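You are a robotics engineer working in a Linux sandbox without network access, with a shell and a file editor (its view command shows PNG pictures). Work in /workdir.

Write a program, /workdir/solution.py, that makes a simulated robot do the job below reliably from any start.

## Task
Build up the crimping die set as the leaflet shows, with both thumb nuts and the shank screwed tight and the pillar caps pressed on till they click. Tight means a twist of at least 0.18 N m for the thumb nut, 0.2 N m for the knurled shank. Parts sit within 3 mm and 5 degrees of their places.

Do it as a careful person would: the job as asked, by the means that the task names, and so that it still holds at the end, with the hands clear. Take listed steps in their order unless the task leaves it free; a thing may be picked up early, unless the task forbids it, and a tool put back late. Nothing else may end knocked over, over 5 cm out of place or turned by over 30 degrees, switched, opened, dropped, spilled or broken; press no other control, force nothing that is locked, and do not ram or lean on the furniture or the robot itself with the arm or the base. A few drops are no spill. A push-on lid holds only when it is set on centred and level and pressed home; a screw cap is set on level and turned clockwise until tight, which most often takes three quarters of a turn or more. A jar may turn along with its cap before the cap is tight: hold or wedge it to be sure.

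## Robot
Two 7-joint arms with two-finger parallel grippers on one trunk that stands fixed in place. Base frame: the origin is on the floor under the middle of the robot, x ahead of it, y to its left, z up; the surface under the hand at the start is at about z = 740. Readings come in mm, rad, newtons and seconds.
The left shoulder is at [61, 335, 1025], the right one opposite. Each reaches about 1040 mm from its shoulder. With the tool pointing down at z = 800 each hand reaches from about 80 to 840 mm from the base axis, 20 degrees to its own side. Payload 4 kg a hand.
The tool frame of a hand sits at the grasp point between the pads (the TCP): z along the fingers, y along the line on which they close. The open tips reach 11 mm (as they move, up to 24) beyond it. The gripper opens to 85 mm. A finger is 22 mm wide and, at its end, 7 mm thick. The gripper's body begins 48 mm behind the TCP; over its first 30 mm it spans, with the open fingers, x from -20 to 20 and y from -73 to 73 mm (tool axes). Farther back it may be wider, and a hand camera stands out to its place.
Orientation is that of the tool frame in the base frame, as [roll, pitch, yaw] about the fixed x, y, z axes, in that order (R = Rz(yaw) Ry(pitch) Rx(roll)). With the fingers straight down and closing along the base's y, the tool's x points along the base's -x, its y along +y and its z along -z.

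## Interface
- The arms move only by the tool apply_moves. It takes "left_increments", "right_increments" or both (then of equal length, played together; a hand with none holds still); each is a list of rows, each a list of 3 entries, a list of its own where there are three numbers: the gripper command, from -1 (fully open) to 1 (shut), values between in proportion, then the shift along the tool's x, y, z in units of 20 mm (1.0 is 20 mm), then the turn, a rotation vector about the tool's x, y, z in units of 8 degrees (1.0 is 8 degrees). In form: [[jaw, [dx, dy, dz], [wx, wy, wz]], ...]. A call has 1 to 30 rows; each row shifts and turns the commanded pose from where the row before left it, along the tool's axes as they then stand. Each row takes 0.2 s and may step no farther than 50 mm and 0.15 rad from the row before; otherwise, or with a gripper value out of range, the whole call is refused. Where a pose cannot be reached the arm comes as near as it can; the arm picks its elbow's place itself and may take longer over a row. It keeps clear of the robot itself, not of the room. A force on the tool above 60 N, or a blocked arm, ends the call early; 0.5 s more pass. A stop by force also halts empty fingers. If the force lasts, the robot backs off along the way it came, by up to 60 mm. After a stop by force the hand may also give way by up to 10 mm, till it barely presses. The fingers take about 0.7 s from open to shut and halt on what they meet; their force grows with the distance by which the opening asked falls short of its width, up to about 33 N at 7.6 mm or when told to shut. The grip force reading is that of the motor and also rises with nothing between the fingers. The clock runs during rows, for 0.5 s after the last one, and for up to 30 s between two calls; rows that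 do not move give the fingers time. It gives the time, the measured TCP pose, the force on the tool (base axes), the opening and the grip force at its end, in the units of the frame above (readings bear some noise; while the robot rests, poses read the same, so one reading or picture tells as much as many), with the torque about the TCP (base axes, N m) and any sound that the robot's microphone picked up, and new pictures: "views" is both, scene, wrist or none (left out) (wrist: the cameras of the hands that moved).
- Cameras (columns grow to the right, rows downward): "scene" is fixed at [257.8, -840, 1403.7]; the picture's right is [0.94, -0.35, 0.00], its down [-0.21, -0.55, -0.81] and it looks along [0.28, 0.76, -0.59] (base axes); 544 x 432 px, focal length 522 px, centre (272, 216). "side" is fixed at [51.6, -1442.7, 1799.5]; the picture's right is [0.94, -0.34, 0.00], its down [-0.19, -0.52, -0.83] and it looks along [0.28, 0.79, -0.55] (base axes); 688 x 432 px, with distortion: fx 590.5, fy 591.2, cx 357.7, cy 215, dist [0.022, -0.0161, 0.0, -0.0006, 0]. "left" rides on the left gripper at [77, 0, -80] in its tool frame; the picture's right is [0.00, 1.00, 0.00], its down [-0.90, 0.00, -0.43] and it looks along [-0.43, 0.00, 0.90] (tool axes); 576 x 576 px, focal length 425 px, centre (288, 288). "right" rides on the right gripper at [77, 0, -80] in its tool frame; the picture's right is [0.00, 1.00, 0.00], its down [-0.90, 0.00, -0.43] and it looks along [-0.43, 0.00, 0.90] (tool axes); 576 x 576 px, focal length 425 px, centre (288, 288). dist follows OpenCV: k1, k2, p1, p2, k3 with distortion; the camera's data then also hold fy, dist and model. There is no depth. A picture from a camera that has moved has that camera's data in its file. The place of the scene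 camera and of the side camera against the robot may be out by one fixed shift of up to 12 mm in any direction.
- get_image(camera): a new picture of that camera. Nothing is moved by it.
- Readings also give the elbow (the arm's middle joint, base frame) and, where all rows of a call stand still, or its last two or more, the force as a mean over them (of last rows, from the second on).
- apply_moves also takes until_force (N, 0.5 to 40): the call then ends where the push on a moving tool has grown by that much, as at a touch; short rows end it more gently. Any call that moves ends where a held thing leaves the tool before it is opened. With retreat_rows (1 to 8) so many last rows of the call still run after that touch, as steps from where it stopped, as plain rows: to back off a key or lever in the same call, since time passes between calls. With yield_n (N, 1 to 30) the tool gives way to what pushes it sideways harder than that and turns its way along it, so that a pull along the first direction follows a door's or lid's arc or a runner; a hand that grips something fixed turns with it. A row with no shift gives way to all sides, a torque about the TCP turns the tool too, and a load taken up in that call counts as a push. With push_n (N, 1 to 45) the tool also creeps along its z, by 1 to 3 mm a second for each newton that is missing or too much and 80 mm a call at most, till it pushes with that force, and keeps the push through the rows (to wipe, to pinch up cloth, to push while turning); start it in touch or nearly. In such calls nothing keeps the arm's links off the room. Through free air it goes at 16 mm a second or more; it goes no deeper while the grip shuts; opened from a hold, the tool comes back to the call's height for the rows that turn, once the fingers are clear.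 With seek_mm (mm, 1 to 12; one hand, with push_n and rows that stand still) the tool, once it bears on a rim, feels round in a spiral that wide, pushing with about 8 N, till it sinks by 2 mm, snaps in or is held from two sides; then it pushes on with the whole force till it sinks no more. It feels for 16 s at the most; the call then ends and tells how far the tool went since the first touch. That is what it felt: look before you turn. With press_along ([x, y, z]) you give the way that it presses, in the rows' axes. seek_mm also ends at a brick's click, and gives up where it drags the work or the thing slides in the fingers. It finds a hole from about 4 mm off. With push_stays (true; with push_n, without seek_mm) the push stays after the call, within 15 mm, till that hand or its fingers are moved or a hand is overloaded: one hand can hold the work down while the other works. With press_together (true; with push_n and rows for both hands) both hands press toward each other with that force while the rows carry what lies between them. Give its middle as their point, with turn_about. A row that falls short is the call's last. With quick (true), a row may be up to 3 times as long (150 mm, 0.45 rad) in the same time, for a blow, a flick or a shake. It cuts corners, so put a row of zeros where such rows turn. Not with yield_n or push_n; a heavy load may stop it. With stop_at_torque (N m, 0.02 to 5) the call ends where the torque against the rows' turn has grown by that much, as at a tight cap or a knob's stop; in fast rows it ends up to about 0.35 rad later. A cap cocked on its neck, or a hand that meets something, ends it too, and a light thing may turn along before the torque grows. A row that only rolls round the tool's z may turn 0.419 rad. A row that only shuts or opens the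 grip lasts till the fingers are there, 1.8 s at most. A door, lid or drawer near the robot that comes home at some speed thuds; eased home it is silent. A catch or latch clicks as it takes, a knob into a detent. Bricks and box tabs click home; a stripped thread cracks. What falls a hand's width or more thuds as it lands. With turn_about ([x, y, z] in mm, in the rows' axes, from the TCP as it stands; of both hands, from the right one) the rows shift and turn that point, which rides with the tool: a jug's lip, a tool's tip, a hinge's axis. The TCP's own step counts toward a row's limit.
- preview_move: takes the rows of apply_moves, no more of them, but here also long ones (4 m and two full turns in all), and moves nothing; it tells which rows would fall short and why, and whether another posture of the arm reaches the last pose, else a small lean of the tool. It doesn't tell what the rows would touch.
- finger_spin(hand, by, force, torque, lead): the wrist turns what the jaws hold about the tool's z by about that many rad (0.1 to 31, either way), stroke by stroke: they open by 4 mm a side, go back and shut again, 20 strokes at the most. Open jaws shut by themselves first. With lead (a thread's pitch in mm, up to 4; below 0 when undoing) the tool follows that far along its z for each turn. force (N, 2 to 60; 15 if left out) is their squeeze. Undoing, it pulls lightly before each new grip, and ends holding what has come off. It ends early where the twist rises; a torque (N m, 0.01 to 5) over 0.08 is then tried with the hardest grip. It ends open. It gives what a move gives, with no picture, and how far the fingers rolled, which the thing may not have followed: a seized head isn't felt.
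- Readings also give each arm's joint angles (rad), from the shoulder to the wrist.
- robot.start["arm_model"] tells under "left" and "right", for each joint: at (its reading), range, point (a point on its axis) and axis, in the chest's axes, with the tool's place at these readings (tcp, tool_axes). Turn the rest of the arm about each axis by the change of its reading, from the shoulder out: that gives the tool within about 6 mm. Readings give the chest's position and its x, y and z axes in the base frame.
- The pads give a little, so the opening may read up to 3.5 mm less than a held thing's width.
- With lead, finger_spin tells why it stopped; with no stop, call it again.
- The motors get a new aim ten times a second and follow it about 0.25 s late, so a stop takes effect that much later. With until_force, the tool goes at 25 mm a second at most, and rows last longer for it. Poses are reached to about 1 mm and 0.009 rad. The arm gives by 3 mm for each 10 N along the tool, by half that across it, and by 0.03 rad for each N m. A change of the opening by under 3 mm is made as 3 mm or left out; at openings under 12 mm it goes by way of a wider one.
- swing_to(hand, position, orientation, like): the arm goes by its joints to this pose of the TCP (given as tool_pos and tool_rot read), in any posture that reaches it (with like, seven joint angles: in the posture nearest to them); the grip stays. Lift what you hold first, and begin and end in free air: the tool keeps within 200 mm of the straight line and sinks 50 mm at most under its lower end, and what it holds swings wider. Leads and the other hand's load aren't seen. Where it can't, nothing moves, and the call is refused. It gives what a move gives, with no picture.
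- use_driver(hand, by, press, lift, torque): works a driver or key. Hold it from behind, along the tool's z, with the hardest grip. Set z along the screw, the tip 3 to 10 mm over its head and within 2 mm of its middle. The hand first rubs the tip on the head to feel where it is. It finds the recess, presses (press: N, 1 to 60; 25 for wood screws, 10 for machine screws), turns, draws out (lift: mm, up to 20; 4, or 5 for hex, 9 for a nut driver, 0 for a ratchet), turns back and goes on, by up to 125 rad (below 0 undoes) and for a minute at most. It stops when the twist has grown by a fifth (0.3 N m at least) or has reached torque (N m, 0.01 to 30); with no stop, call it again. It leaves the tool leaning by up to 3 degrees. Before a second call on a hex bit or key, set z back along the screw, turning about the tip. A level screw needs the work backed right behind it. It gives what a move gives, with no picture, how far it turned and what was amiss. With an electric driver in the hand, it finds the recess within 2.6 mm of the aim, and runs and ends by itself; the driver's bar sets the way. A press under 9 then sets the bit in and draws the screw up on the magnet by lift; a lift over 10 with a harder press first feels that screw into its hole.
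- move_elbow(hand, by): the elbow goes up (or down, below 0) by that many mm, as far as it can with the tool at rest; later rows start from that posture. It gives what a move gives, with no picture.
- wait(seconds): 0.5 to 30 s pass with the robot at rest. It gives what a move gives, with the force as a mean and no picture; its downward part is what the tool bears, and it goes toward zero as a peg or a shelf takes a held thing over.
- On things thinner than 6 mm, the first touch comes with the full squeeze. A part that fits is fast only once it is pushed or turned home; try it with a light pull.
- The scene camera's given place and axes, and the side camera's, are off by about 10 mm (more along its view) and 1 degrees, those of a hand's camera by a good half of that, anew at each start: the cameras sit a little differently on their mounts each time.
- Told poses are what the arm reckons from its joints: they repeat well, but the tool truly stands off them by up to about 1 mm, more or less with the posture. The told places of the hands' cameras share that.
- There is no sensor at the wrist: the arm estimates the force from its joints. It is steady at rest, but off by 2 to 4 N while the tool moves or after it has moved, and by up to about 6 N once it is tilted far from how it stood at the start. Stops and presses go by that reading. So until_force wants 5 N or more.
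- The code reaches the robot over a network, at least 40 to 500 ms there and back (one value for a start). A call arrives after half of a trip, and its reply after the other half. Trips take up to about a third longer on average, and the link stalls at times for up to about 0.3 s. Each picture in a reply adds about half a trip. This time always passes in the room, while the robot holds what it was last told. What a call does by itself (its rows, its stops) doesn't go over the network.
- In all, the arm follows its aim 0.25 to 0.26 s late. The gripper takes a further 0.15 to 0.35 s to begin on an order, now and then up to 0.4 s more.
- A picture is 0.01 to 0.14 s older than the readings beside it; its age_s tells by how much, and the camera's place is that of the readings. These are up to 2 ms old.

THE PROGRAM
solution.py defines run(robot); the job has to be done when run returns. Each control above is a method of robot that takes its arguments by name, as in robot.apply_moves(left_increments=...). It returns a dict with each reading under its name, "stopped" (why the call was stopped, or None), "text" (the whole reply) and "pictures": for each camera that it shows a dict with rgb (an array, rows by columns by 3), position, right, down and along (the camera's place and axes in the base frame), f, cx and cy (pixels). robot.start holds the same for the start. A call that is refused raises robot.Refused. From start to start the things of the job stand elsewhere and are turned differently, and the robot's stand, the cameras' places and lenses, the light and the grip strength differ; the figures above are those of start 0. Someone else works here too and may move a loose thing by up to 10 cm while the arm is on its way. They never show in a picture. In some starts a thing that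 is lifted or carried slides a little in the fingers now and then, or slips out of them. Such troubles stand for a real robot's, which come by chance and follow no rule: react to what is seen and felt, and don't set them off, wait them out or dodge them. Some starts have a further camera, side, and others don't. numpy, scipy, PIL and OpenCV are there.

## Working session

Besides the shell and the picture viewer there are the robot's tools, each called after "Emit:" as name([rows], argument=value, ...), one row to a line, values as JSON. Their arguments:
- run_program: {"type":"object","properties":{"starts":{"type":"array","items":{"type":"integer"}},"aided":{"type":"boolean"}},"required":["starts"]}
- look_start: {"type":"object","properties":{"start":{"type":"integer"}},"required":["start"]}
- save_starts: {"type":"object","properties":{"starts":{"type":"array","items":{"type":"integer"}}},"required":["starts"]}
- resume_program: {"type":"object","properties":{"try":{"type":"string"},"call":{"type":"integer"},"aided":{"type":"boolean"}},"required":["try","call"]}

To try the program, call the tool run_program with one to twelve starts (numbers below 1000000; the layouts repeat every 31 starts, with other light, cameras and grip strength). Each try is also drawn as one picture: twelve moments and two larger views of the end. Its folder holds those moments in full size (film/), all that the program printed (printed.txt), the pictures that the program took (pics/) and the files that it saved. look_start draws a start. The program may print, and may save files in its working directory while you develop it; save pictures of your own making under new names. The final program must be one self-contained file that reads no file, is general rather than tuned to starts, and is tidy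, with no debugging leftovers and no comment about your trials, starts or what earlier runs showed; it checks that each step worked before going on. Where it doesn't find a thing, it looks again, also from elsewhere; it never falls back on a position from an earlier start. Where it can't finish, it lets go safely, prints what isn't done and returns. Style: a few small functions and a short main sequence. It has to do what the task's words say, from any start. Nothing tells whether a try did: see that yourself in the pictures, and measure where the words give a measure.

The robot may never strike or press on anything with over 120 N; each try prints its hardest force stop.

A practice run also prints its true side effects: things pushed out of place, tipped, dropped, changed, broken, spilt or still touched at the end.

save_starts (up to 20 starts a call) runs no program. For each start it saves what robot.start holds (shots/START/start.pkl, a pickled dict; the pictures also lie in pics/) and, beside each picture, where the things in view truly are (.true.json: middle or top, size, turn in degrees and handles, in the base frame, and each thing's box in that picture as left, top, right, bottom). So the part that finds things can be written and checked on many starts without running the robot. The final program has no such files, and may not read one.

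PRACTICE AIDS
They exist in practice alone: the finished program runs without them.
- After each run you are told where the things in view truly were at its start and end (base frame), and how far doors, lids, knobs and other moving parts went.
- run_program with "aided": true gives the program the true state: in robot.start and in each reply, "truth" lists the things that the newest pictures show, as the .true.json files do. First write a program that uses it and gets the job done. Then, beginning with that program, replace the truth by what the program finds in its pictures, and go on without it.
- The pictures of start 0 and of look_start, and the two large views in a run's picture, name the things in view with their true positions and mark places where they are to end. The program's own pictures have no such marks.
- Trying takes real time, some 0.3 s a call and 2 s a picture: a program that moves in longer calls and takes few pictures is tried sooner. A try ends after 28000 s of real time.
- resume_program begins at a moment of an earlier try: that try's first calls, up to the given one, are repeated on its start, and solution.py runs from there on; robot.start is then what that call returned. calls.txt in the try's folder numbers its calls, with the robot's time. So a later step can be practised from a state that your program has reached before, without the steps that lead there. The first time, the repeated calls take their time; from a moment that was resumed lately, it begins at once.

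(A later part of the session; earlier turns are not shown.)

View /workdir/dev/m.png

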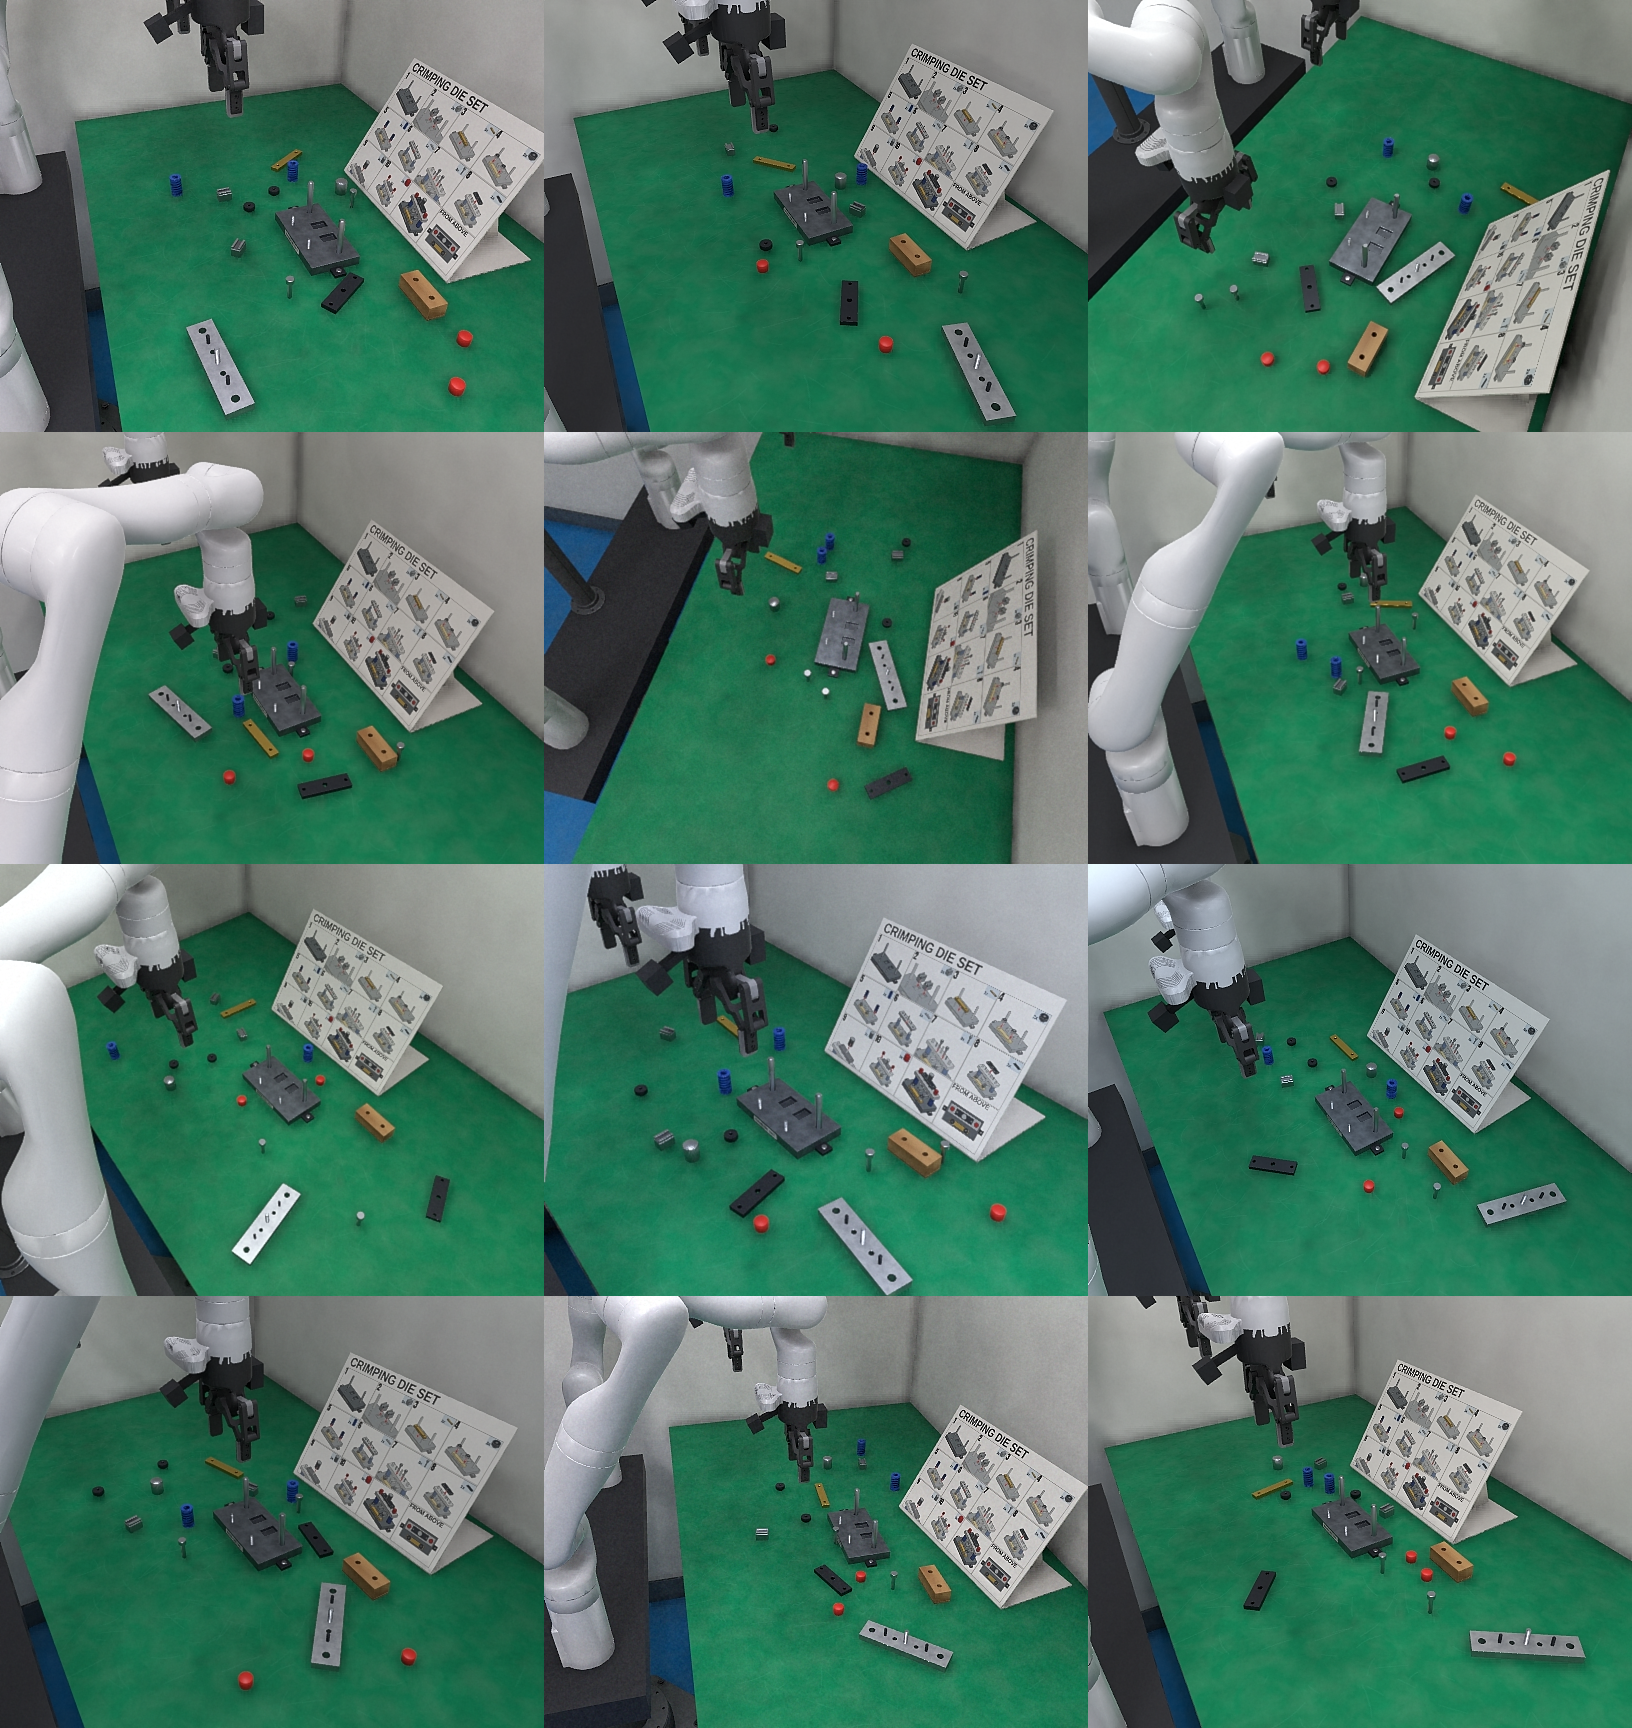

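```bash
cd /workdir && cat > dev/lib0.py <<'E'
import numpy as np, cv2, pickle, os
from scipy.spatial.transform import Rotation as Rot
def down(yaw=0.0):
    return Rot.from_euler('z',yaw).as_matrix()@np.diag([-1.,1,-1])
class Arm:
    def __init__(s,robot,name):
        s.r=robot;s.n=name;s.last=robot.start;s.jaw=-1
    @property
    def p(s): return np.array(s.last[s.n+'_tool_pos'])
    @property
    def R(s): return Rot.from_euler('xyz',s.last[s.n+'_tool_rot']).as_matrix()
    def call(s,rows,**k):
        s.last=s.r.apply_moves(**{s.n+'_increments':rows},**k); return s.last
    def rows(s,p,R=None,step=40,rstep=0.13):
        p0,R0=s.p,s.R
        R=R0 if R is None else R
        rv=Rot.from_matrix(R0.T@R).as_rotvec(); d=np.array(p)-p0
        n=int(max(1,np.ceil(np.linalg.norm(d)/step),np.ceil(np.linalg.norm(rv)/rstep)))
        out=[]
        for i in range(n):
            Ri=R0@Rot.from_rotvec(rv*i/n).as_matrix()
            out.append([s.jaw,(Ri.T@d/n/20).tolist(),(np.degrees(rv/n)/8).tolist()])
        return out
    def go(s,p,R=None,step=40,**k):
        rows=s.rows(p,R,step)
        for i in range(0,len(rows),30): s.call(rows[i:i+30],**k)
        return s.last
    def pic(s,name):
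        r=s.r.get_image(camera=s.n)
        p=r['pictures'][s.n]; p=dict(p); p['tcp']=s.p; p['R']=s.R; p['width']=s.last[s.n+'_width']
        pickle.dump(p,open(name+'.pkl','wb'))
        return p
E
cat dev/lib0.py > solution.py; cat >> solution.py <<'E'
def run(robot):
    print(os.getcwd(), [a for a in dir(robot) if not a.startswith('_')])
    print(robot.start.get('truth'))
    R=Arm(robot,'right'); L=Arm(robot,'left')
    L.go([400,350,1050],down())
    print(L.last['text'])
    tilt=Rot.from_euler('y',-np.radians(30)).as_matrix()@down()
    i=0
    for z,x in [(1040,790),(940,740)]:
        for y in ([0,-110,-220] if z>1000 else [-220,-110,0]):
            R.go([x,y,z],tilt); print(R.last['text']); R.pic(f'leaf{i}'); i+=1
    R.go([600,-90,950],down()); R.pic('shoe0')
    R.go([600,-90,900],down()); R.pic('shoe1')
    print(R.last)
E
```

```text
(no output)
```

Emit:
run_program(starts=[0], aided=true)

```text
start 0: the program ran to its end; ended at 20 s after 17 calls; force stops 0; side effects: none; picture: runs/003_start0/film.png
truly, at the start (base frame, mm): brass strip guide middle [682.0, 213.0, 745.0], turned 34.0 degrees; punch plate middle [349.0, -336.0, 763.0], turned -85.0 degrees; backing plate middle [601.0, -258.0, 745.0], turned 33.0 degrees; grooved anvil middle [462.0, -83.0, 751.0], turned -41.0 degrees; blue die spring middle [393.0, 166.0, 762.0], turned 107.0 degrees; curling punch middle [741.0, -21.0, 763.0], turned 37.0 degrees; grooved anvil middle [488.0, 109.0, 751.0], turned -89.0 degrees; blue die spring middle [664.0, 133.0, 762.0], turned 46.0 degrees; curling punch middle [508.0, -233.0, 763.0], turned 78.0 degrees; thumb nut middle [526.0, 46.0, 747.0], turned -179.0 degrees; red pillar cap middle [733.0, -424.0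, 749.0], turned 164.0 degrees; thumb nut middle [599.0, 87.0, 747.0], turned 149.0 degrees; red pillar cap middle [666.0, -496.0, 749.0], turned 20.0 degrees; knurled shank middle [745.0, 41.0, 756.0], turned -154.0 degrees
truly, at the end (base frame, mm): brass strip guide middle [682.0, 213.0, 745.0], turned 34.0 degrees; punch plate middle [349.0, -336.0, 763.0], turned -85.0 degrees; backing plate middle [601.0, -258.0, 745.0], turned 33.0 degrees; grooved anvil middle [462.0, -83.0, 751.0], turned -41.0 degrees; blue die spring middle [393.0, 166.0, 762.0], turned 107.0 degrees; curling punch middle [741.0, -21.0, 763.0], turned 37.0 degrees; grooved anvil middle [488.0, 109.0, 751.0], turned -89.0 degrees; blue die spring middle [664.0, 133.0, 762.0], turned 46.0 degrees; curling punch middle [508.0, -233.0, 763.0], turned 78.0 degrees; thumb nut middle [526.0, 46.0, 747.0], turned -179.0 degrees; red pillar cap middle [733.0, -424.0, 749.0], turned 164.0 degrees; thumb nut middle [599.0, 87.0, 747.0], turned 149.0 degrees; red pillar cap middle [666.0, -496.0, 749.0], turned 20.0 degrees; knurled shank middle [745.0, 41.0, 756.0], turned -154.0 degrees; crimping die set leaflet middle [888.0, -90.0, 873.0], turned -91.0 degrees
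 'right_grip_force': 0.1, 'right_joint angles': [0.12, 0.887, -0.674, 1.133, 0.529, 1.29, 2.395], 'right_elbow': [382.0, -298.0, 1294.1], "right joints allow a turn about the tool's z of": [6.283, -0.873], 'chest position': [0.1, -0.2, 1024.8], 'chest axes': [[1.0, 0.0, 0.0], [0.0, 1.0, 0.0], [0.0, 0.0, 1.0]], 'truth': [{'name': 'brass strip guide', 'centre': [682.0, 213.0, 745.0], 'size': [110.0, 20.0, 10.0], 'yaw': 34.0, 'tilt': 0, 'foot_top_z': [740.0, 750.0]}, {'name': 'punch plate', 'centre': [349.0, -336.0, 763.0], 'size': [176.0, 44.0, 46.0], 'yaw': -85.0, 'tilt': 0, 'foot_top_z': [740.0, 786.0]}, {'name': 'backing plate', 'centre': [601.0, -258.0, 745.0], 'size': [100.0, 30.0, 10.0], 'yaw': 33.0, 'tilt': 0, 'foot_top_z': [740.0, 750.0]}, {'name': 'grooved anvil', 'centre': [462.0, -83.0, 751.0], 'size': [20.0, 30.0, 23.0], 'yaw': -41.0, 'tilt': 0, 'foot_top_z': [740.0, 763.0]}, {'name': 'blue die spring', 'centre': [393.0, 166.0, 762.0], 'size': [25.0, 25.0, 45.0], 'yaw': 107.0, 'tilt': 0, 'foot_top_z': [740.0, 785.0]}, {'name': 'curling punch', 'centre': [741.0, -21.0, 763.0], 'size': [15.0, 15.0, 46.0], 'yaw': 37.0, 'tilt': 0, 'foot_top_z': [740.0, 786.0]}, {'name': 'grooved anvil', 'centre': [488.0, 109.0, 751.0], 'size': [20.0, 30.0, 23.0], 'yaw': -89.0, 'tilt': 0, 'foot_top_z': [740.0, 763.0]}, {'name': 'blue die spring', 'centre': [664.0, 133.0, 762.0], 'size': [25.0, 25.0, 45.0], 'yaw': 46.0, 'tilt': 0, 'foot_top_z': [740.0, 785.0]}, {'name': 'curling punch', 'centre': [508.0, -233.0, 763.0], 'size': [15.0, 15.0, 46.0], 'yaw': 78.0, 'tilt': 0, 'foot_top_z': [740.0, 786.0]}, {'name': 'thumb nut', 'centre': [526.0, 46.0, 747.0], 'size': [26.0, 26.0, 15.0], 'yaw': -179.0, 'tilt': 0, 'foot_top_z': [740.0, 755.0]}, {'name': 'red pillar cap', 'centre': [733.0, -424.0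, 749.0], 'size': [22.0, 22.0, 18.0], 'yaw': 164.0, 'tilt': 0, 'foot_top_z': [740.0, 758.0]}, {'name': 'thumb nut', 'centre': [599.0, 87.0, 747.0], 'size': [26.0, 26.0, 15.0], 'yaw': 149.0, 'tilt': 0, 'foot_top_z': [740.0, 755.0]}, {'name': 'red pillar cap', 'centre': [666.0, -496.0, 749.0], 'size': [22.0, 22.0, 18.0], 'yaw': 20.0, 'tilt': 0, 'foot_top_z': [740.0, 758.0]}, {'name': 'knurled shank', 'centre': [745.0, 41.0, 756.0], 'size': [27.0, 27.0, 32.0], 'yaw': -154.0, 'tilt': 0, 'foot_top_z': [740.0, 772.0]}, {'name': 'crimping die set leaflet', 'centre': [888.0, -90.0, 873.0], 'size': [420.0, 193.0, 265.0], 'yaw': -91.0, 'tilt': 0, 'foot_top_z': [740.0, 1005.0]}], 'pictures': {}}
```

```bash
cd /workdir && ls -R runs/003_start0 | head -80; head -c 5000 runs/003_start0/printed.txt | cut -c1-400; cat runs/003_start0/calls.txt | cut -c1-200
```

```text
runs/003_start0:
calls.txt
film
film.png
leaf0.pkl
leaf1.pkl
leaf2.pkl
leaf3.pkl
leaf4.pkl
leaf5.pkl
pics
printed.txt
shoe0.pkl
shoe1.pkl
solution.py

runs/003_start0/film:
00_0s.png
01_0s.png
02_6s.png
03_6s.png
04_6s.png
05_12s.png
06_12s.png
07_18s.png
08_18s.png
09_18s.png
10_20s.png
11_20s.png

runs/003_start0/pics:
000_left.json
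000_left.png
000_right.json
000_right.png
000_scene.json
000_scene.png
000_side.json
000_side.png
004_right.json
004_right.png
006_right.json
006_right.png
008_right.json
008_right.png
011_right.json
011_right.png
013_right.json
013_right.png
015_right.json
015_right.png
018_right.json
018_right.png
020_right.json
020_right.png
/workdir/runs/003_start0 ['Refused', 'start']
[{'name': 'brass strip guide', 'centre': [682.0, 213.0, 745.0], 'size': [110.0, 20.0, 10.0], 'yaw': 34.0, 'tilt': 0, 'foot_top_z': [740.0, 750.0]}, {'name': 'punch plate', 'centre': [349.0, -336.0, 763.0], 'size': [176.0, 44.0, 46.0], 'yaw': -85.0, 'tilt': 0, 'foot_top_z': [740.0, 786.0]}, {'name': 'backing plate', 'centre': [601.0, -258.0, 745.0], 'size': [100.0, 30.0, 10.0], 'yaw': 33.0, 'tilt':
clock: 2.2
left_tool_pos: [400.0, 349.5, 1050.1]
left_tool_rot: [-3.139, 0.0, -3.14]
left_force: [-0.4, 0.8, 1.5]
left_torque: [-0.22, -0.18, 0.07]
left_width: 85.1
left_grip_force: 0.2
left_joint angles: [-0.817, 0.162, -0.873, 1.731, 0.127, 1.306, 3.058]
left_elbow: [97.9, 381.0, 1441.0]
right_tool_pos: [424.9, -176.5, 1108.6]
right_tool_rot: [3.14, 0.002, -3.141]
right_force: [-0.2, 0.2, -0.9]
right_torque: [-0.08, 0.01, -0.03]
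right_width: 85.1
right_grip_force: 0.1
right_joint angles: [-0.23, 0.291, -0.859, 1.417, 0.218, 1.529, 2.527]
right_elbow: [172.3, -364.0, 1429.0]
left joints allow a turn about the tool's z of: [0.0, -6.109]
chest position: [0.1, -0.2, 1024.8]
chest axes: [[1.0, 0.0, 0.0], [0.0, 1.0, 0.0], [0.0, 0.0, 1.0]]
clock: 5.7
left_tool_pos: [400.1, 349.3, 1050.3]
left_tool_rot: [-3.141, 0.0, -3.14]
left_force: [-0.2, 1.1, 1.6]
left_torque: [-0.17, -0.11, 0.05]
left_width: 85.1
left_grip_force: 0.0
left_joint angles: [-0.812, 0.162, -0.869, 1.731, 0.129, 1.307, 3.056]
left_elbow: [97.9, 381.0, 1441.0]
right_tool_pos: [790.6, -0.4, 1040.8]
right_tool_rot: [3.14, 0.527, 3.138]
right_force: [-1.8, 1.3, -3.1]
right_torque: [-0.27, -0.55, -0.32]
right_width: 85.1
right_grip_force: 0.1
right_joint angles: [0.428, 1.033, -0.557, 0.386, 0.791, 1.342, 2.503]
right_elbow: [390.0, -187.0, 1242.9]
right joints allow a turn about the tool's z of: [5.585, -0.524]
chest position: [0.1, -0.2, 1024.8]
chest axes: [[1.0, 0.0, 0.0], [0.0, 1.0, 0.0], [0.0, 0.0, 1.0]]
clock: 7.8
left_tool_pos: [400.1, 349.7, 1050.2]
left_tool_rot: [-3.141, 0.0, -3.14]
left_force: [-0.1, 1.5, 1.2]
left_torque: [-0.28, -0.16, 0.03]
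left_width: 85.1
left_grip_force: 0.0
left_joint angles: [-0.813, 0.162, -0.869, 1.731, 0.129, 1.307, 3.058]
left_elbow: [97.9, 381.0, 1441.0]
right_tool_pos: [789.8, -109.1, 1039.1]
right_tool_rot: [-3.14, 0.52, -3.14]
right_force: [-2.0, 0.8, -1.8]
right_torque: [-0.25, -0.31, -0.02]
right_width: 85.1
right_grip_force: 0.1
right_joint angles: [0.166, 0.866, -0.595, 0.782, 0.74, 1.154, 2.51]
right_elbow: [375.1, -284.0, 1300.1]
right joints allow a turn about the tool's z of: [6.109, -0.524]
chest position: [0.1, -0.2, 1024.8]
chest axes: [[1.0, 0.0, 0.0], [0.0, 1.0, 0.0], [0.0, 0.0, 1.0]]
clock: 9.9
left_tool_pos: [400.1, 349.7, 1050.2]
left_tool_rot: [-3.141, 0.0, -3.14]
left_force: [0.0, 1.3, 0.6]
left_torque: [-0.08, -0.18, -0.02]
left_width: 85.1
left_grip_force: 0.0
left_joint angles: [-0.813, 0.162, -0.869, 1.731, 0.129, 1.307, 3.058]
left_elbow: [97.9, 381.0, 1441.0]
right_tool_pos: [790.0, -219.7, 1040.9]
right_tool_rot: [-3.14, 0.522, -3.14]
right_force: [-1.8, 1.7, -1.8]
right_torque: [-0.52, -0.29, -0.18]
right_width: 85.1
right_grip_force: 0.1
right_joint angles: [-0.086, 0.796, -0.675, 0.955, 0.716, 1.058, 2.62]
right_elbow: [356.1, -362.0, 1322.0]
right joints allow a turn about the tool's z of: [6.283, -0.524]
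chest position: [0.1, -0.2, 1024.8]
chest axes: [[1.0, 0.0, 0.0]
1 2.2 s apply_moves
2 5.7 s apply_moves
3 5.8 s get_image
4 7.8 s apply_moves
5 7.9 s get_image
6 9.9 s apply_moves
7 10.0 s get_image
8 12.1 s apply_moves
9 12.2 s get_image
10 13.6 s apply_moves
11 13.7 s get_image
12 15.7 s apply_moves
13 15.9 s get_image
14 17.6 s apply_moves
15 17.6 s get_image
16 19.4 s apply_moves
17 19.5 s get_image
```

```bash
cd /workdir && python3 -c "
import cv2,numpy as np,pickle
L=lambda n: pickle.load(open(f'runs/003_start0/{n}.pkl','rb'))['rgb'][::-1,::-1,::-1]
ims=[L(f'leaf{i}') for i in [0,1,2,5,4,3]]
cv2.imwrite('dev/m.png',np.vstack([np.hstack(ims[i*3:i*3+3]) for i in range(2)]))
cv2.imwrite('dev/m2.png',cv2.resize(np.hstack([L('shoe0'),L('shoe1')]),None,fx=1.5,fy=1.5,interpolation=cv2.INTER_CUBIC))
"
```

```text
(no output)
```

View /workdir/dev/m.png

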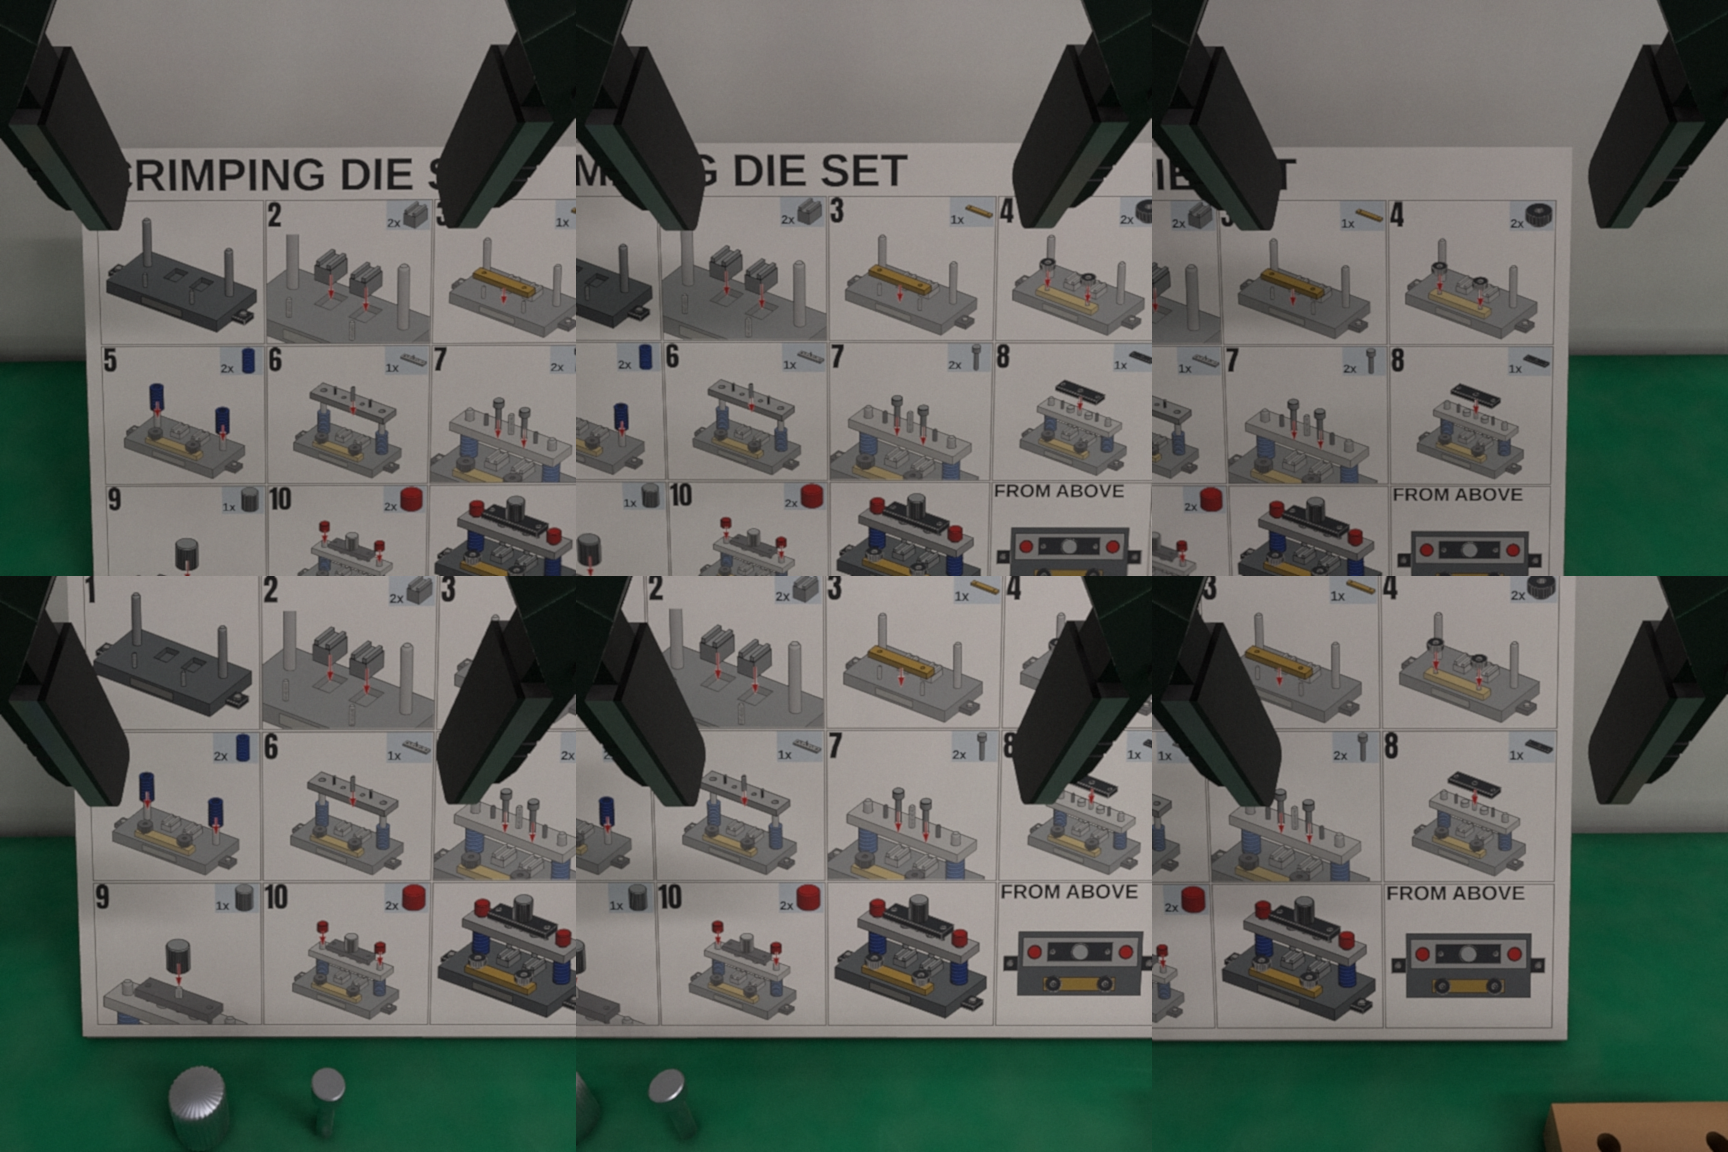

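View /workdir/dev/m2.png

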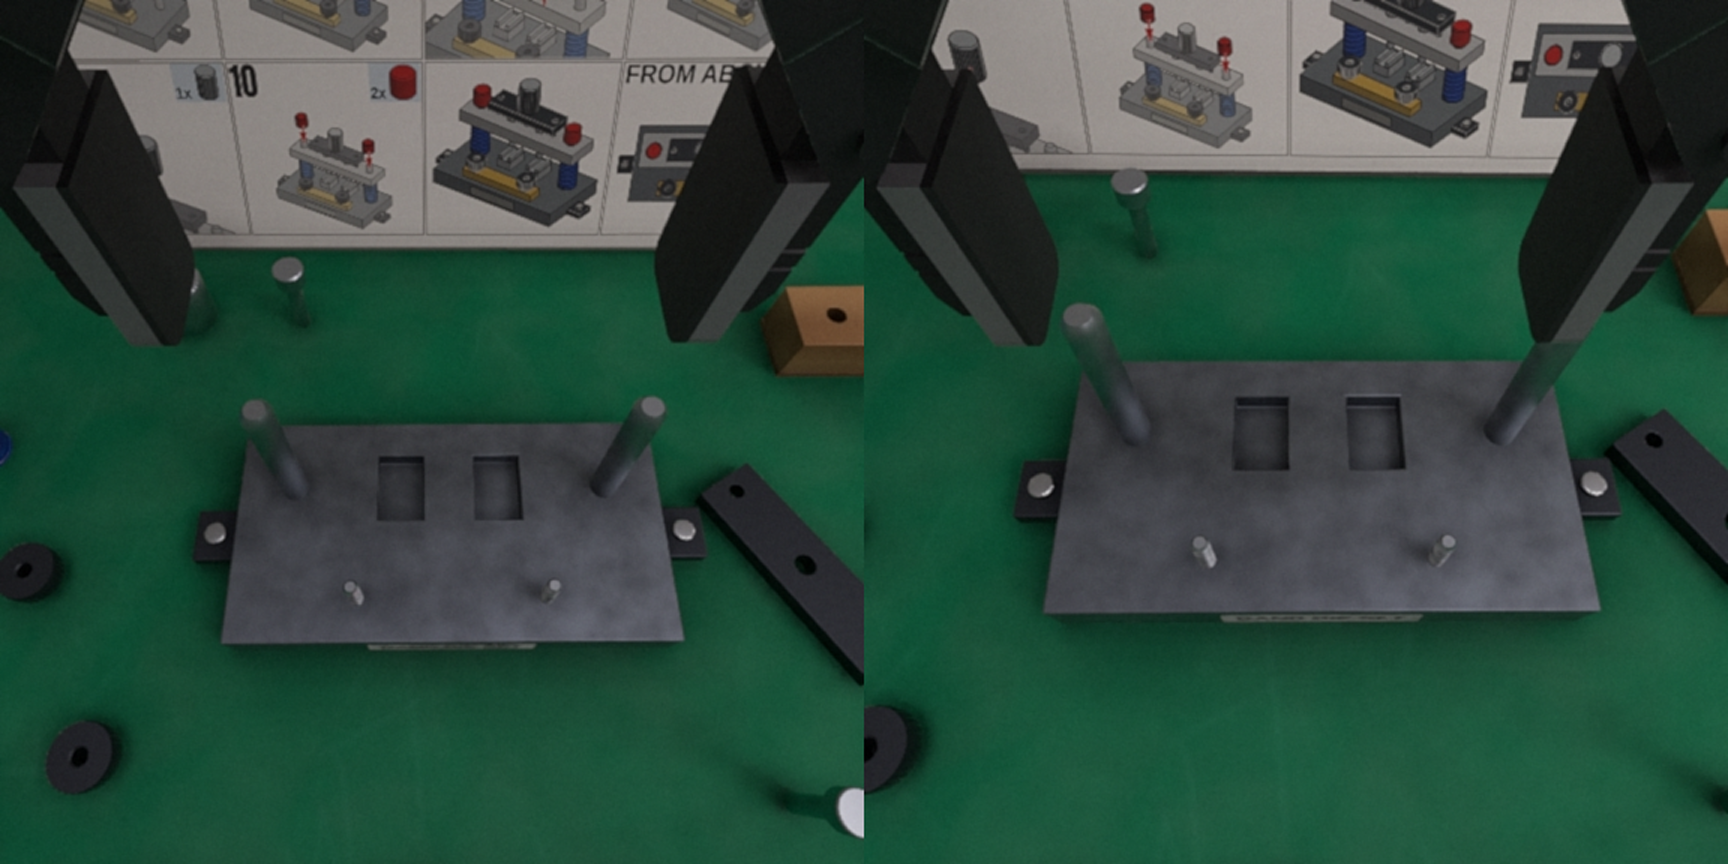

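```bash
cd /workdir && cat >> dev/lib0.py <<'E'
CAM=np.array([77.,0,-80]); AL=np.array([-0.43,0,0.903])
def pose_look(target,yaw,dist,pitch=0,roll=0):
    R=down(np.radians(yaw))@Rot.from_euler('yx',np.radians([pitch,roll])).as_matrix()
    return np.array(target)-R@(CAM+AL*dist),R
def yawgo(A,p,R,y0,y1):
    # long turns in pieces
    n=int(abs(y1-y0)//120)
    for i in range(n):
        A.go(A.p,down(np.radians(y0+(y1-y0)*(i+1)/(n+1))))
    A.go(p,R)
    A.call([[A.jaw,[0,0,0],[0,0,0]]])
    print(A.n,np.round(A.p-p,1),np.round(np.degrees(Rot.from_matrix(A.R.T@R).as_rotvec()),2),A.last[A.n+'_joint angles'],A.last['stopped'],A.last['clock'])
E
cat dev/lib0.py > solution.py; cat >> solution.py <<'E'
def run(robot):
    R=Arm(robot,'right'); L=Arm(robot,'left')
    L.go([350,400,1050],down(1.2))
    S=[612,-90,765]
    y0=0
    for i,(yaw,d,pi,ro) in enumerate([(0,260,0,0),(0,260,-25,0),(0,260,22,0),(-45,240,0,0),(-90,240,0,0),(-90,330,0,20),(-135,250,0,0),(-180,260,10,0),(-270,250,0,0)]):
        yawgo(R,*pose_look(S,yaw,d,pi,ro),y0,yaw); y0=yaw; R.pic(f'r_shoe{i}')
    for nm,c,vs in [('anvil',[462,-83,751],[(-221,170,0),(-221,170,-35),(-131,170,-35),(-131,170,22),(-86,170,-15)]),
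                    ('nut',[526,46,747],[(-40,170,-40),(-40,160,0),(-40,160,22)]),
                    ('punch',[508,-233,770],[(-90,175,0),(-90,180,-40),(-20,180,-30)]),
                    ('back',[601,-258,745],[(-57,180,22),(-57,190,-20)]),
                    ('plate',[349,-336,760],[(-175,200,22),(-175,210,-35),(-85,220,-20),(-85,200,10)]),
                    ('cap',[666,-496,749],[(-40,165,22),(-40,165,0),(-40,170,-40)]),
                    ('block',[720,-315,760],[(-20,200,0),(-20,200,-25)]),
                    ]:
        R.go([*R.p[:2],930],down(np.radians(y0)))
        p,_=pose_look(c,*vs[0]); yawgo(R,[*p[:2],930],down(np.radians(vs[0][0])),y0,vs[0][0]); y0=vs[0][0]
        for i,v in enumerate(vs):
            yawgo(R,*pose_look(c,*v),y0,v[0]); y0=v[0]; R.pic(f'r_{nm}{i}')
    R.go([*R.p[:2],950],down(np.radians(y0)))
    R.go([350,-400,1000],down(-1.57))
    y0=70
    for i,(yaw,d,pi,ro) in enumerate([(0,260,0,0),(0,260,-25,0),(45,240,0,0),(90,240,0,0),(90,330,0,-20),(135,250,10,0),(180,260,20,0),(270,250,0,0)]):
        yawgo(L,*pose_look(S,yaw,d,pi,ro),y0,yaw); y0=yaw; L.pic(f'l_shoe{i}')
    for nm,c,vs in [('spring',[393,166,765],[(180,180,22),(180,180,0),(250,180,-40)]),
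                    ('guide',[682,213,745],[(124,200,22),(124,210,0),(34,200,-20)]),
                    ('shank',[745,41,760],[(0,200,0),(0,200,-25)]),
                    ]:
        L.go([*L.p[:2],930],down(np.radians(y0)))
        p,_=pose_look(c,*vs[0]); yawgo(L,[*p[:2],930],down(np.radians(vs[0][0])),y0,vs[0][0]); y0=vs[0][0]
        for i,v in enumerate(vs):
            yawgo(L,*pose_look(c,*v),y0,v[0]); y0=v[0]; L.pic(f'l_{nm}{i}')
    L.go([*L.p[:2],950],down())
E
```

```text
(no output)
```

Emit:
run_program(starts=[0])

```text
start 0: the program ran to its end; ended at 199 s after 176 calls; force stops 0; side effects: none; picture: runs/004_start0/film.png
truly, at the start (base frame, mm): brass strip guide middle [682.0, 213.0, 745.0], turned 34.0 degrees; punch plate middle [349.0, -336.0, 763.0], turned -85.0 degrees; backing plate middle [601.0, -258.0, 745.0], turned 33.0 degrees; grooved anvil middle [462.0, -83.0, 751.0], turned -41.0 degrees; blue die spring middle [393.0, 166.0, 762.0], turned 107.0 degrees; curling punch middle [741.0, -21.0, 763.0], turned 37.0 degrees; grooved anvil middle [488.0, 109.0, 751.0], turned -89.0 degrees; blue die spring middle [664.0, 133.0, 762.0], turned 46.0 degrees; curling punch middle [508.0, -233.0, 763.0], turned 78.0 degrees; thumb nut middle [526.0, 46.0, 747.0], turned -179.0 degrees; red pillar cap middle [733.0, -424.0, 749.0], turned 164.0 degrees; thumb nut middle [599.0, 87.0, 747.0], turned 149.0 degrees; red pillar cap middle [666.0, -496.0, 749.0], turned 20.0 degrees; knurled shank middle [745.0, 41.0, 756.0], turned -154.0 degrees
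truly, at the end (base frame, mm): brass strip guide middle [682.0, 213.0, 745.0], turned 34.0 degrees; punch plate middle [349.0, -336.0, 763.0], turned -85.0 degrees; backing plate middle [601.0, -258.0, 745.0], turned 33.0 degrees; grooved anvil middle [462.0, -83.0, 751.0], turned -41.0 degrees; blue die spring middle [393.0, 166.0, 762.0], turned 107.0 degrees; curling punch middle [741.0, -21.0, 763.0], turned 37.0 degrees; grooved anvil middle [488.0, 109.0, 751.0], turned -89.0 degrees; blue die spring middle [664.0, 133.0, 762.0], turned 46.0 degrees; curling punch middle [508.0, -233.0, 763.0], turned 78.0 degrees; thumb nut middle [526.0, 46.0, 747.0], turned -179.0 degrees; red pillar cap middle [733.0, -424.0, 749.0], turned 164.0 degrees; thumb nut middle [599.0, 87.0, 747.0], turned 149.0 degrees; red pillar cap middle [666.0, -496.0, 749.0], turned 20.0 degrees; knurled shank middle [745.0, 41.0, 756.0], turned -154.0 degrees; crimping die set leaflet middle [888.0, -90.0, 873.0], turned -91.0 degrees
110.8
right [-0.1 -0.2 -0.5] [-0.21 -0.11 -0.08] [-0.499, 1.054, -0.574, 1.011, 0.531, 1.211, 2.426] None 113.6
right [ 0.4 -0.5 -0.2] [ 0.15  0.22 -0.06] [0.557, 0.948, 0.902, 1.979, 1.047, -0.23, 1.227] None 117.2
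right [ 0.1 -0.1 -1.7] [-0.21  0.17 -0.09] [-0.143, 0.995, -0.564, 0.733, 0.471, 1.501, 2.566] None 122.8
right [ 0.3 -0.4  0.3] [ 0.09 -0.11 -0.09] [-0.166, 1.045, -0.553, 0.855, 0.482, 1.342, 2.538] None 124.8
right [-0.1  0.2 -0.1] [0.04 0.1  0.28] [-0.056, 0.731, -0.34, 1.637, 0.878, 0.574, 1.939] None 127.1
left [ 1.   0.8 -2.9] [ 0.21 -0.17  0.03] [0.562, 1.038, -0.44, 0.634, 0.377, 1.524, 2.325] None 137.2
left [ 0.5 -0.3  0. ] [-0.22 -0.08 -0.02] [0.791, 0.71, -0.204, 1.461, 0.674, 0.819, 1.784] None 139.8
left [-1.1  0.1 -0.5] [0.09 0.17 0.3 ] [0.639, 1.119, -0.25, 0.468, 0.225, 1.571, 1.602] None 142.8
left [0.1 0.2 0.8] [ 0.09  0.   -0.07] [0.67, 1.279, -0.164, 0.087, 0.159, 1.777, 0.887] None 146.0
left [-73.4  39.  -66.9] [-19.91  -0.1   -0.09] [0.672, 1.29, -0.157, 0.059, 0.154, 1.792, 0.89] None 148.0
left [-0.4 -0.1 -0.1] [ 0.03 -0.08  0.02] [0.606, 0.927, -0.089, 0.838, 0.052, 1.204, 0.117] None 151.1
left [ 0.4 -0.5  0.5] [-0.02  0.18 -0.  ] [0.885, 0.805, 0.232, 1.11, 0.077, 0.983, -0.777] None 153.9
left [-0.4  0.6  0. ] [ 0.21 -0.11  0.01] [0.723, 1.037, 0.405, 0.62, -0.342, 1.524, -2.061] None 158.2
left [-0.3  0.3 -0.8] [-0.09 -0.52  0.  ] [0.565, 0.229, 0.084, 2.016, -0.019, 0.892, -0.473] None 163.1
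left [-0.4 -0.1  0.6] [-0.21  0.4  -0.  ] [1.173, 0.358, 0.578, 2.457, 0.422, 0.087, -1.07] None 165.5
left [-0.1  0.3 -0.1] [ 0.32 -0.23  0.11] [0.389, 0.44, -0.082, 2.047, 0.051, 0.651, -0.504] None 167.8
left [ 0.2 -0.2  0.1] [-0.15 -0.01 -0.08] [-0.234, 0.723, -0.087, 1.927, -0.66, 0.988, -0.553] None 171.6
left [-0.5  1.4  0.4] [ 0.09 -0.4   0.42] [0.035, 0.831, -0.26, 0.99, 0.19, 1.339, 0.716] None 179.2
left [0.2 0.2 0.3] [ 0.03  0.17 -0.3 ] [-0.279, 0.841, -0.49, 1.452, 0.079, 0.682, 0.906] None 181.4
left [-0.3 -0.3  0.1] [ 0.09 -0.17 -0.09] [0.12, 0.972, -0.197, 0.935, 0.168, 1.248, 0.693] None 183.7
left [ 0.3 -0.4  0. ] [-0.05  0.17  0.12] [0.192, 0.806, -0.332, 1.473, 0.752, 0.834, 1.641] None 187.8
left [-21.2  34.3  -1. ] [-0.1  -0.17  7.6 ] [0.361, 1.269, -0.525, 0.042, 0.515, 1.838, 2.625] None 191.7
left [-14.   21.9  42.3] [-0.36  0.42  5.02] [0.375, 1.307, -0.499, 0.038, 0.492, 1.792, 2.662] None 193.8
left [-0.4  0.4  0.5] [ 0.05 -0.08 -0.08] [0.291, 0.909, -0.452, 1.285, 0.855, 0.777, 2.066] None 196.8
```

```bash
cd /workdir; D=$(ls -d runs/* | tail -1); echo $D; cat $D/printed.txt
```

```text
runs/004_start0
right [-0.3  0.2 -0.3] [0.09 0.11 0.03] [0.103, 0.819, -0.689, 1.206, 0.504, 1.281, 2.372] None 7.0
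right [-0.  -0.2  0.7] [-0.18 -0.19 -0.19] [0.36, 0.501, -0.382, 1.908, 0.883, 0.59, 1.763] None 9.5
right [-9.7  0.5 -2.3] [0.21 3.49 0.31] [0.325, 1.25, -0.265, 0.162, 0.124, 2.033, 2.737] None 13.2
right [ 0.4 -0.3  0.9] [-0.38 -0.   -0.01] [0.393, 0.799, -0.119, 1.124, 0.094, 1.23, 1.848] None 16.3
right [ 0.1 -0.2 -0.3] [-0.03  0.11  0.3 ] [0.469, 0.84, 0.051, 1.038, -0.038, 1.267, 1.152] None 19.2
right [-37.7 -19.4 -34.3] [10.51 -0.22  0.07] [0.419, 1.203, 0.03, 0.161, -0.103, 1.929, 1.136] None 21.9
right [-0.2 -0.2  0.4] [-0.09  0.23 -0.19] [0.49, 0.883, 0.166, 0.922, -0.133, 1.351, 0.428] None 24.9
right [0.5 0.  0.5] [-0.14 -0.03  0.28] [0.637, 0.707, 0.372, 1.276, -0.208, 1.035, -0.272] None 27.8
right [-0.9  0.6 -0. ] [ 0.21 -0.17 -0.07] [0.696, 0.848, 0.726, 1.154, -0.536, 1.326, -1.595] None 31.9
right [ 0.1 -0.4  1.1] [ 0.09  0.23 -0.08] [0.911, 0.524, 0.546, 1.613, -0.3, 1.093, -1.0] None 35.8
right [-0.5 -0.1  0.4] [-0.03 -0.17 -0.02] [0.88, 0.679, 0.494, 1.747, -0.415, 0.819, -0.908] None 38.0
right [ 0.9  0.1 -0.7] [ 0.09 -0.22  0.17] [0.311, 0.942, 0.237, 1.36, -0.644, 1.368, -0.538] None 40.4
right [-0.7  0.2  0.6] [-0.22  0.12 -0.1 ] [0.681, 1.182, 0.113, 0.77, 0.037, 1.789, 0.244] None 44.5
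right [ 0.2 -0.2 -0.2] [-0.17 -0.23  0.2 ] [0.19, 0.539, -0.293, 2.203, -0.192, 0.068, 0.63] None 47.8
right [ 0.9 -0.  -0.2] [-0.29  0.13 -0.09] [0.709, 0.759, 0.0, 1.536, 0.243, 1.025, 0.785] None 51.0
right [ 0.   0.5 -0.8] [ 0.21  0.   -0.08] [0.602, 0.787, -0.321, 1.094, 0.234, 1.29, 1.545] None 55.3
right [ 0.2 -0.1 -0.1] [-0.08 -0.01  0.29] [1.121, 1.023, 0.072, 1.239, 0.688, 1.152, 0.993] None 58.0
right [-0.1  0.4  0.1] [ 0.21 -0.    0.09] [0.506, 0.937, -0.33, 1.203, 0.305, 1.045, 1.583] None 60.9
right [-0.6 -0.1  0.6] [0.08 0.17 0.03] [0.248, 1.107, -0.52, 0.995, 0.108, 1.236, 1.869] None 63.1
right [-0.5 -0.1 -0.3] [ 0.09  0.11 -0.39] [0.082, 0.473, -0.183, 1.644, 0.099, 1.031, 1.267] None 67.6
right [-0.2  0.1  0.3] [0.09 0.11 0.07] [0.093, 0.593, -0.171, 1.752, 0.134, 0.808, 1.244] None 69.5
right [-0.1  0.6 -0.3] [-0.12  0.11  0.1 ] [0.721, 0.92, 0.112, 1.384, 0.471, 1.323, 0.705] None 72.2
right [ 0.  -0.6  0.1] [ 0.31  0.02 -0.03] [0.716, 0.469, 0.216, 2.29, 1.431, 0.3, 0.883] None 75.8
right [0.4 0.  0.5] [-0.03  0.17  0.01] [-0.112, 0.717, -0.375, 1.239, 0.262, 1.23, 1.881] None 80.7
right [ 0.4 -0.1  0.2] [ 0.27 -0.12  0.12] [-0.295, 1.031, -0.485, 1.094, 0.089, 1.286, 2.098] None 82.9
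right [-0.2  0.1 -0.8] [-0.22  0.34  0.12] [0.346, 0.728, -0.073, 1.623, 0.562, 0.815, 1.353] None 85.8
right [-0.4  1.7  1.1] [ 0.2   0.52 -0.3 ] [0.063, 0.052, 0.094, 2.225, -0.002, 0.873, 0.115] None 92.0
right [-0.1  0.5 26.6] [-0.16  7.5  -0.14] [0.014, 0.023, 0.11, 2.538, -0.154, 0.337, 0.321] None 94.3
right [ 0.  -0.   0.3] [-0.15 -0.11  0.08] [0.096, 0.824, 0.122, 1.497, -0.035, 1.431, 0.119] None 97.2
right [0.7 0.4 0.5] [0.07 0.17 0.1 ] [0.351, 0.365, -0.208, 2.204, 0.543, 0.82, 0.686] None 101.3
right [-0.5 -0.3 -0.5] [-0.11  0.09  0.11] [-0.745, 0.387, -0.651, 2.227, 0.103, 0.642, 1.702] None 103.9
right [ 0.4  0.3 -1.2] [-0.38  0.11  0.09] [-0.457, 1.023, -0.614, 0.684, 0.52, 1.536, 2.529] None 108.6
right [-1.5  0.8 44.3] [ 0.1   8.31 -0.02] [-0.346, 1.374, -0.588, 0.077, 0.482, 1.922, 2.721] None 110.8
right [-0.1 -0.2 -0.5] [-0.21 -0.11 -0.08] [-0.499, 1.054, -0.574, 1.011, 0.531, 1.211, 2.426] None 113.6
right [ 0.4 -0.5 -0.2] [ 0.15  0.22 -0.06] [0.557, 0.948, 0.902, 1.979, 1.047, -0.23, 1.227] None 117.2
right [ 0.1 -0.1 -1.7] [-0.21  0.17 -0.09] [-0.143, 0.995, -0.564, 0.733, 0.471, 1.501, 2.566] None 122.8
right [ 0.3 -0.4  0.3] [ 0.09 -0.11 -0.09] [-0.166, 1.045, -0.553, 0.855, 0.482, 1.342, 2.538] None 124.8
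right [-0.1  0.2 -0.1] [0.04 0.1  0.28] [-0.056, 0.731, -0.34, 1.637, 0.878, 0.574, 1.939] None 127.1
left [ 1.   0.8 -2.9] [ 0.21 -0.17  0.03] [0.562, 1.038, -0.44, 0.634, 0.377, 1.524, 2.325] None 137.2
left [ 0.5 -0.3  0. ] [-0.22 -0.08 -0.02] [0.791, 0.71, -0.204, 1.461, 0.674, 0.819, 1.784] None 139.8
left [-1.1  0.1 -0.5] [0.09 0.17 0.3 ] [0.639, 1.119, -0.25, 0.468, 0.225, 1.571, 1.602] None 142.8
left [0.1 0.2 0.8] [ 0.09  0.   -0.07] [0.67, 1.279, -0.164, 0.087, 0.159, 1.777, 0.887] None 146.0
left [-73.4  39.  -66.9] [-19.91  -0.1   -0.09] [0.672, 1.29, -0.157, 0.059, 0.154, 1.792, 0.89] None 148.0
left [-0.4 -0.1 -0.1] [ 0.03 -0.08  0.02] [0.606, 0.927, -0.089, 0.838, 0.052, 1.204, 0.117] None 151.1
left [ 0.4 -0.5  0.5] [-0.02  0.18 -0.  ] [0.885, 0.805, 0.232, 1.11, 0.077, 0.983, -0.777] None 153.9
left [-0.4  0.6  0. ] [ 0.21 -0.11  0.01] [0.723, 1.037, 0.405, 0.62, -0.342, 1.524, -2.061] None 158.2
left [-0.3  0.3 -0.8] [-0.09 -0.52  0.  ] [0.565, 0.229, 0.084, 2.016, -0.019, 0.892, -0.473] None 163.1
left [-0.4 -0.1  0.6] [-0.21  0.4  -0.  ] [1.173, 0.358, 0.578, 2.457, 0.422, 0.087, -1.07] None 165.5
left [-0.1  0.3 -0.1] [ 0.32 -0.23  0.11] [0.389, 0.44, -0.082, 2.047, 0.051, 0.651, -0.504] None 167.8
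left [ 0.2 -0.2  0.1] [-0.15 -0.01 -0.08] [-0.234, 0.723, -0.087, 1.927, -0.66, 0.988, -0.553] None 171.6
left [-0.5  1.4  0.4] [ 0.09 -0.4   0.42] [0.035, 0.831, -0.26, 0.99, 0.19, 1.339, 0.716] None 179.2
left [0.2 0.2 0.3] [ 0.03  0.17 -0.3 ] [-0.279, 0.841, -0.49, 1.452, 0.079, 0.682, 0.906] None 181.4
left [-0.3 -0.3  0.1] [ 0.09 -0.17 -0.09] [0.12, 0.972, -0.197, 0.935, 0.168, 1.248, 0.693] None 183.7
left [ 0.3 -0.4  0. ] [-0.05  0.17  0.12] [0.192, 0.806, -0.332, 1.473, 0.752, 0.834, 1.641] None 187.8
left [-21.2  34.3  -1. ] [-0.1  -0.17  7.6 ] [0.361, 1.269, -0.525, 0.042, 0.515, 1.838, 2.625] None 191.7
left [-14.   21.9  42.3] [-0.36  0.42  5.02] [0.375, 1.307, -0.499, 0.038, 0.492, 1.792, 2.662] None 193.8
left [-0.4  0.4  0.5] [ 0.05 -0.08 -0.08] [0.291, 0.909, -0.452, 1.285, 0.855, 0.777, 2.066] None 196.8
```

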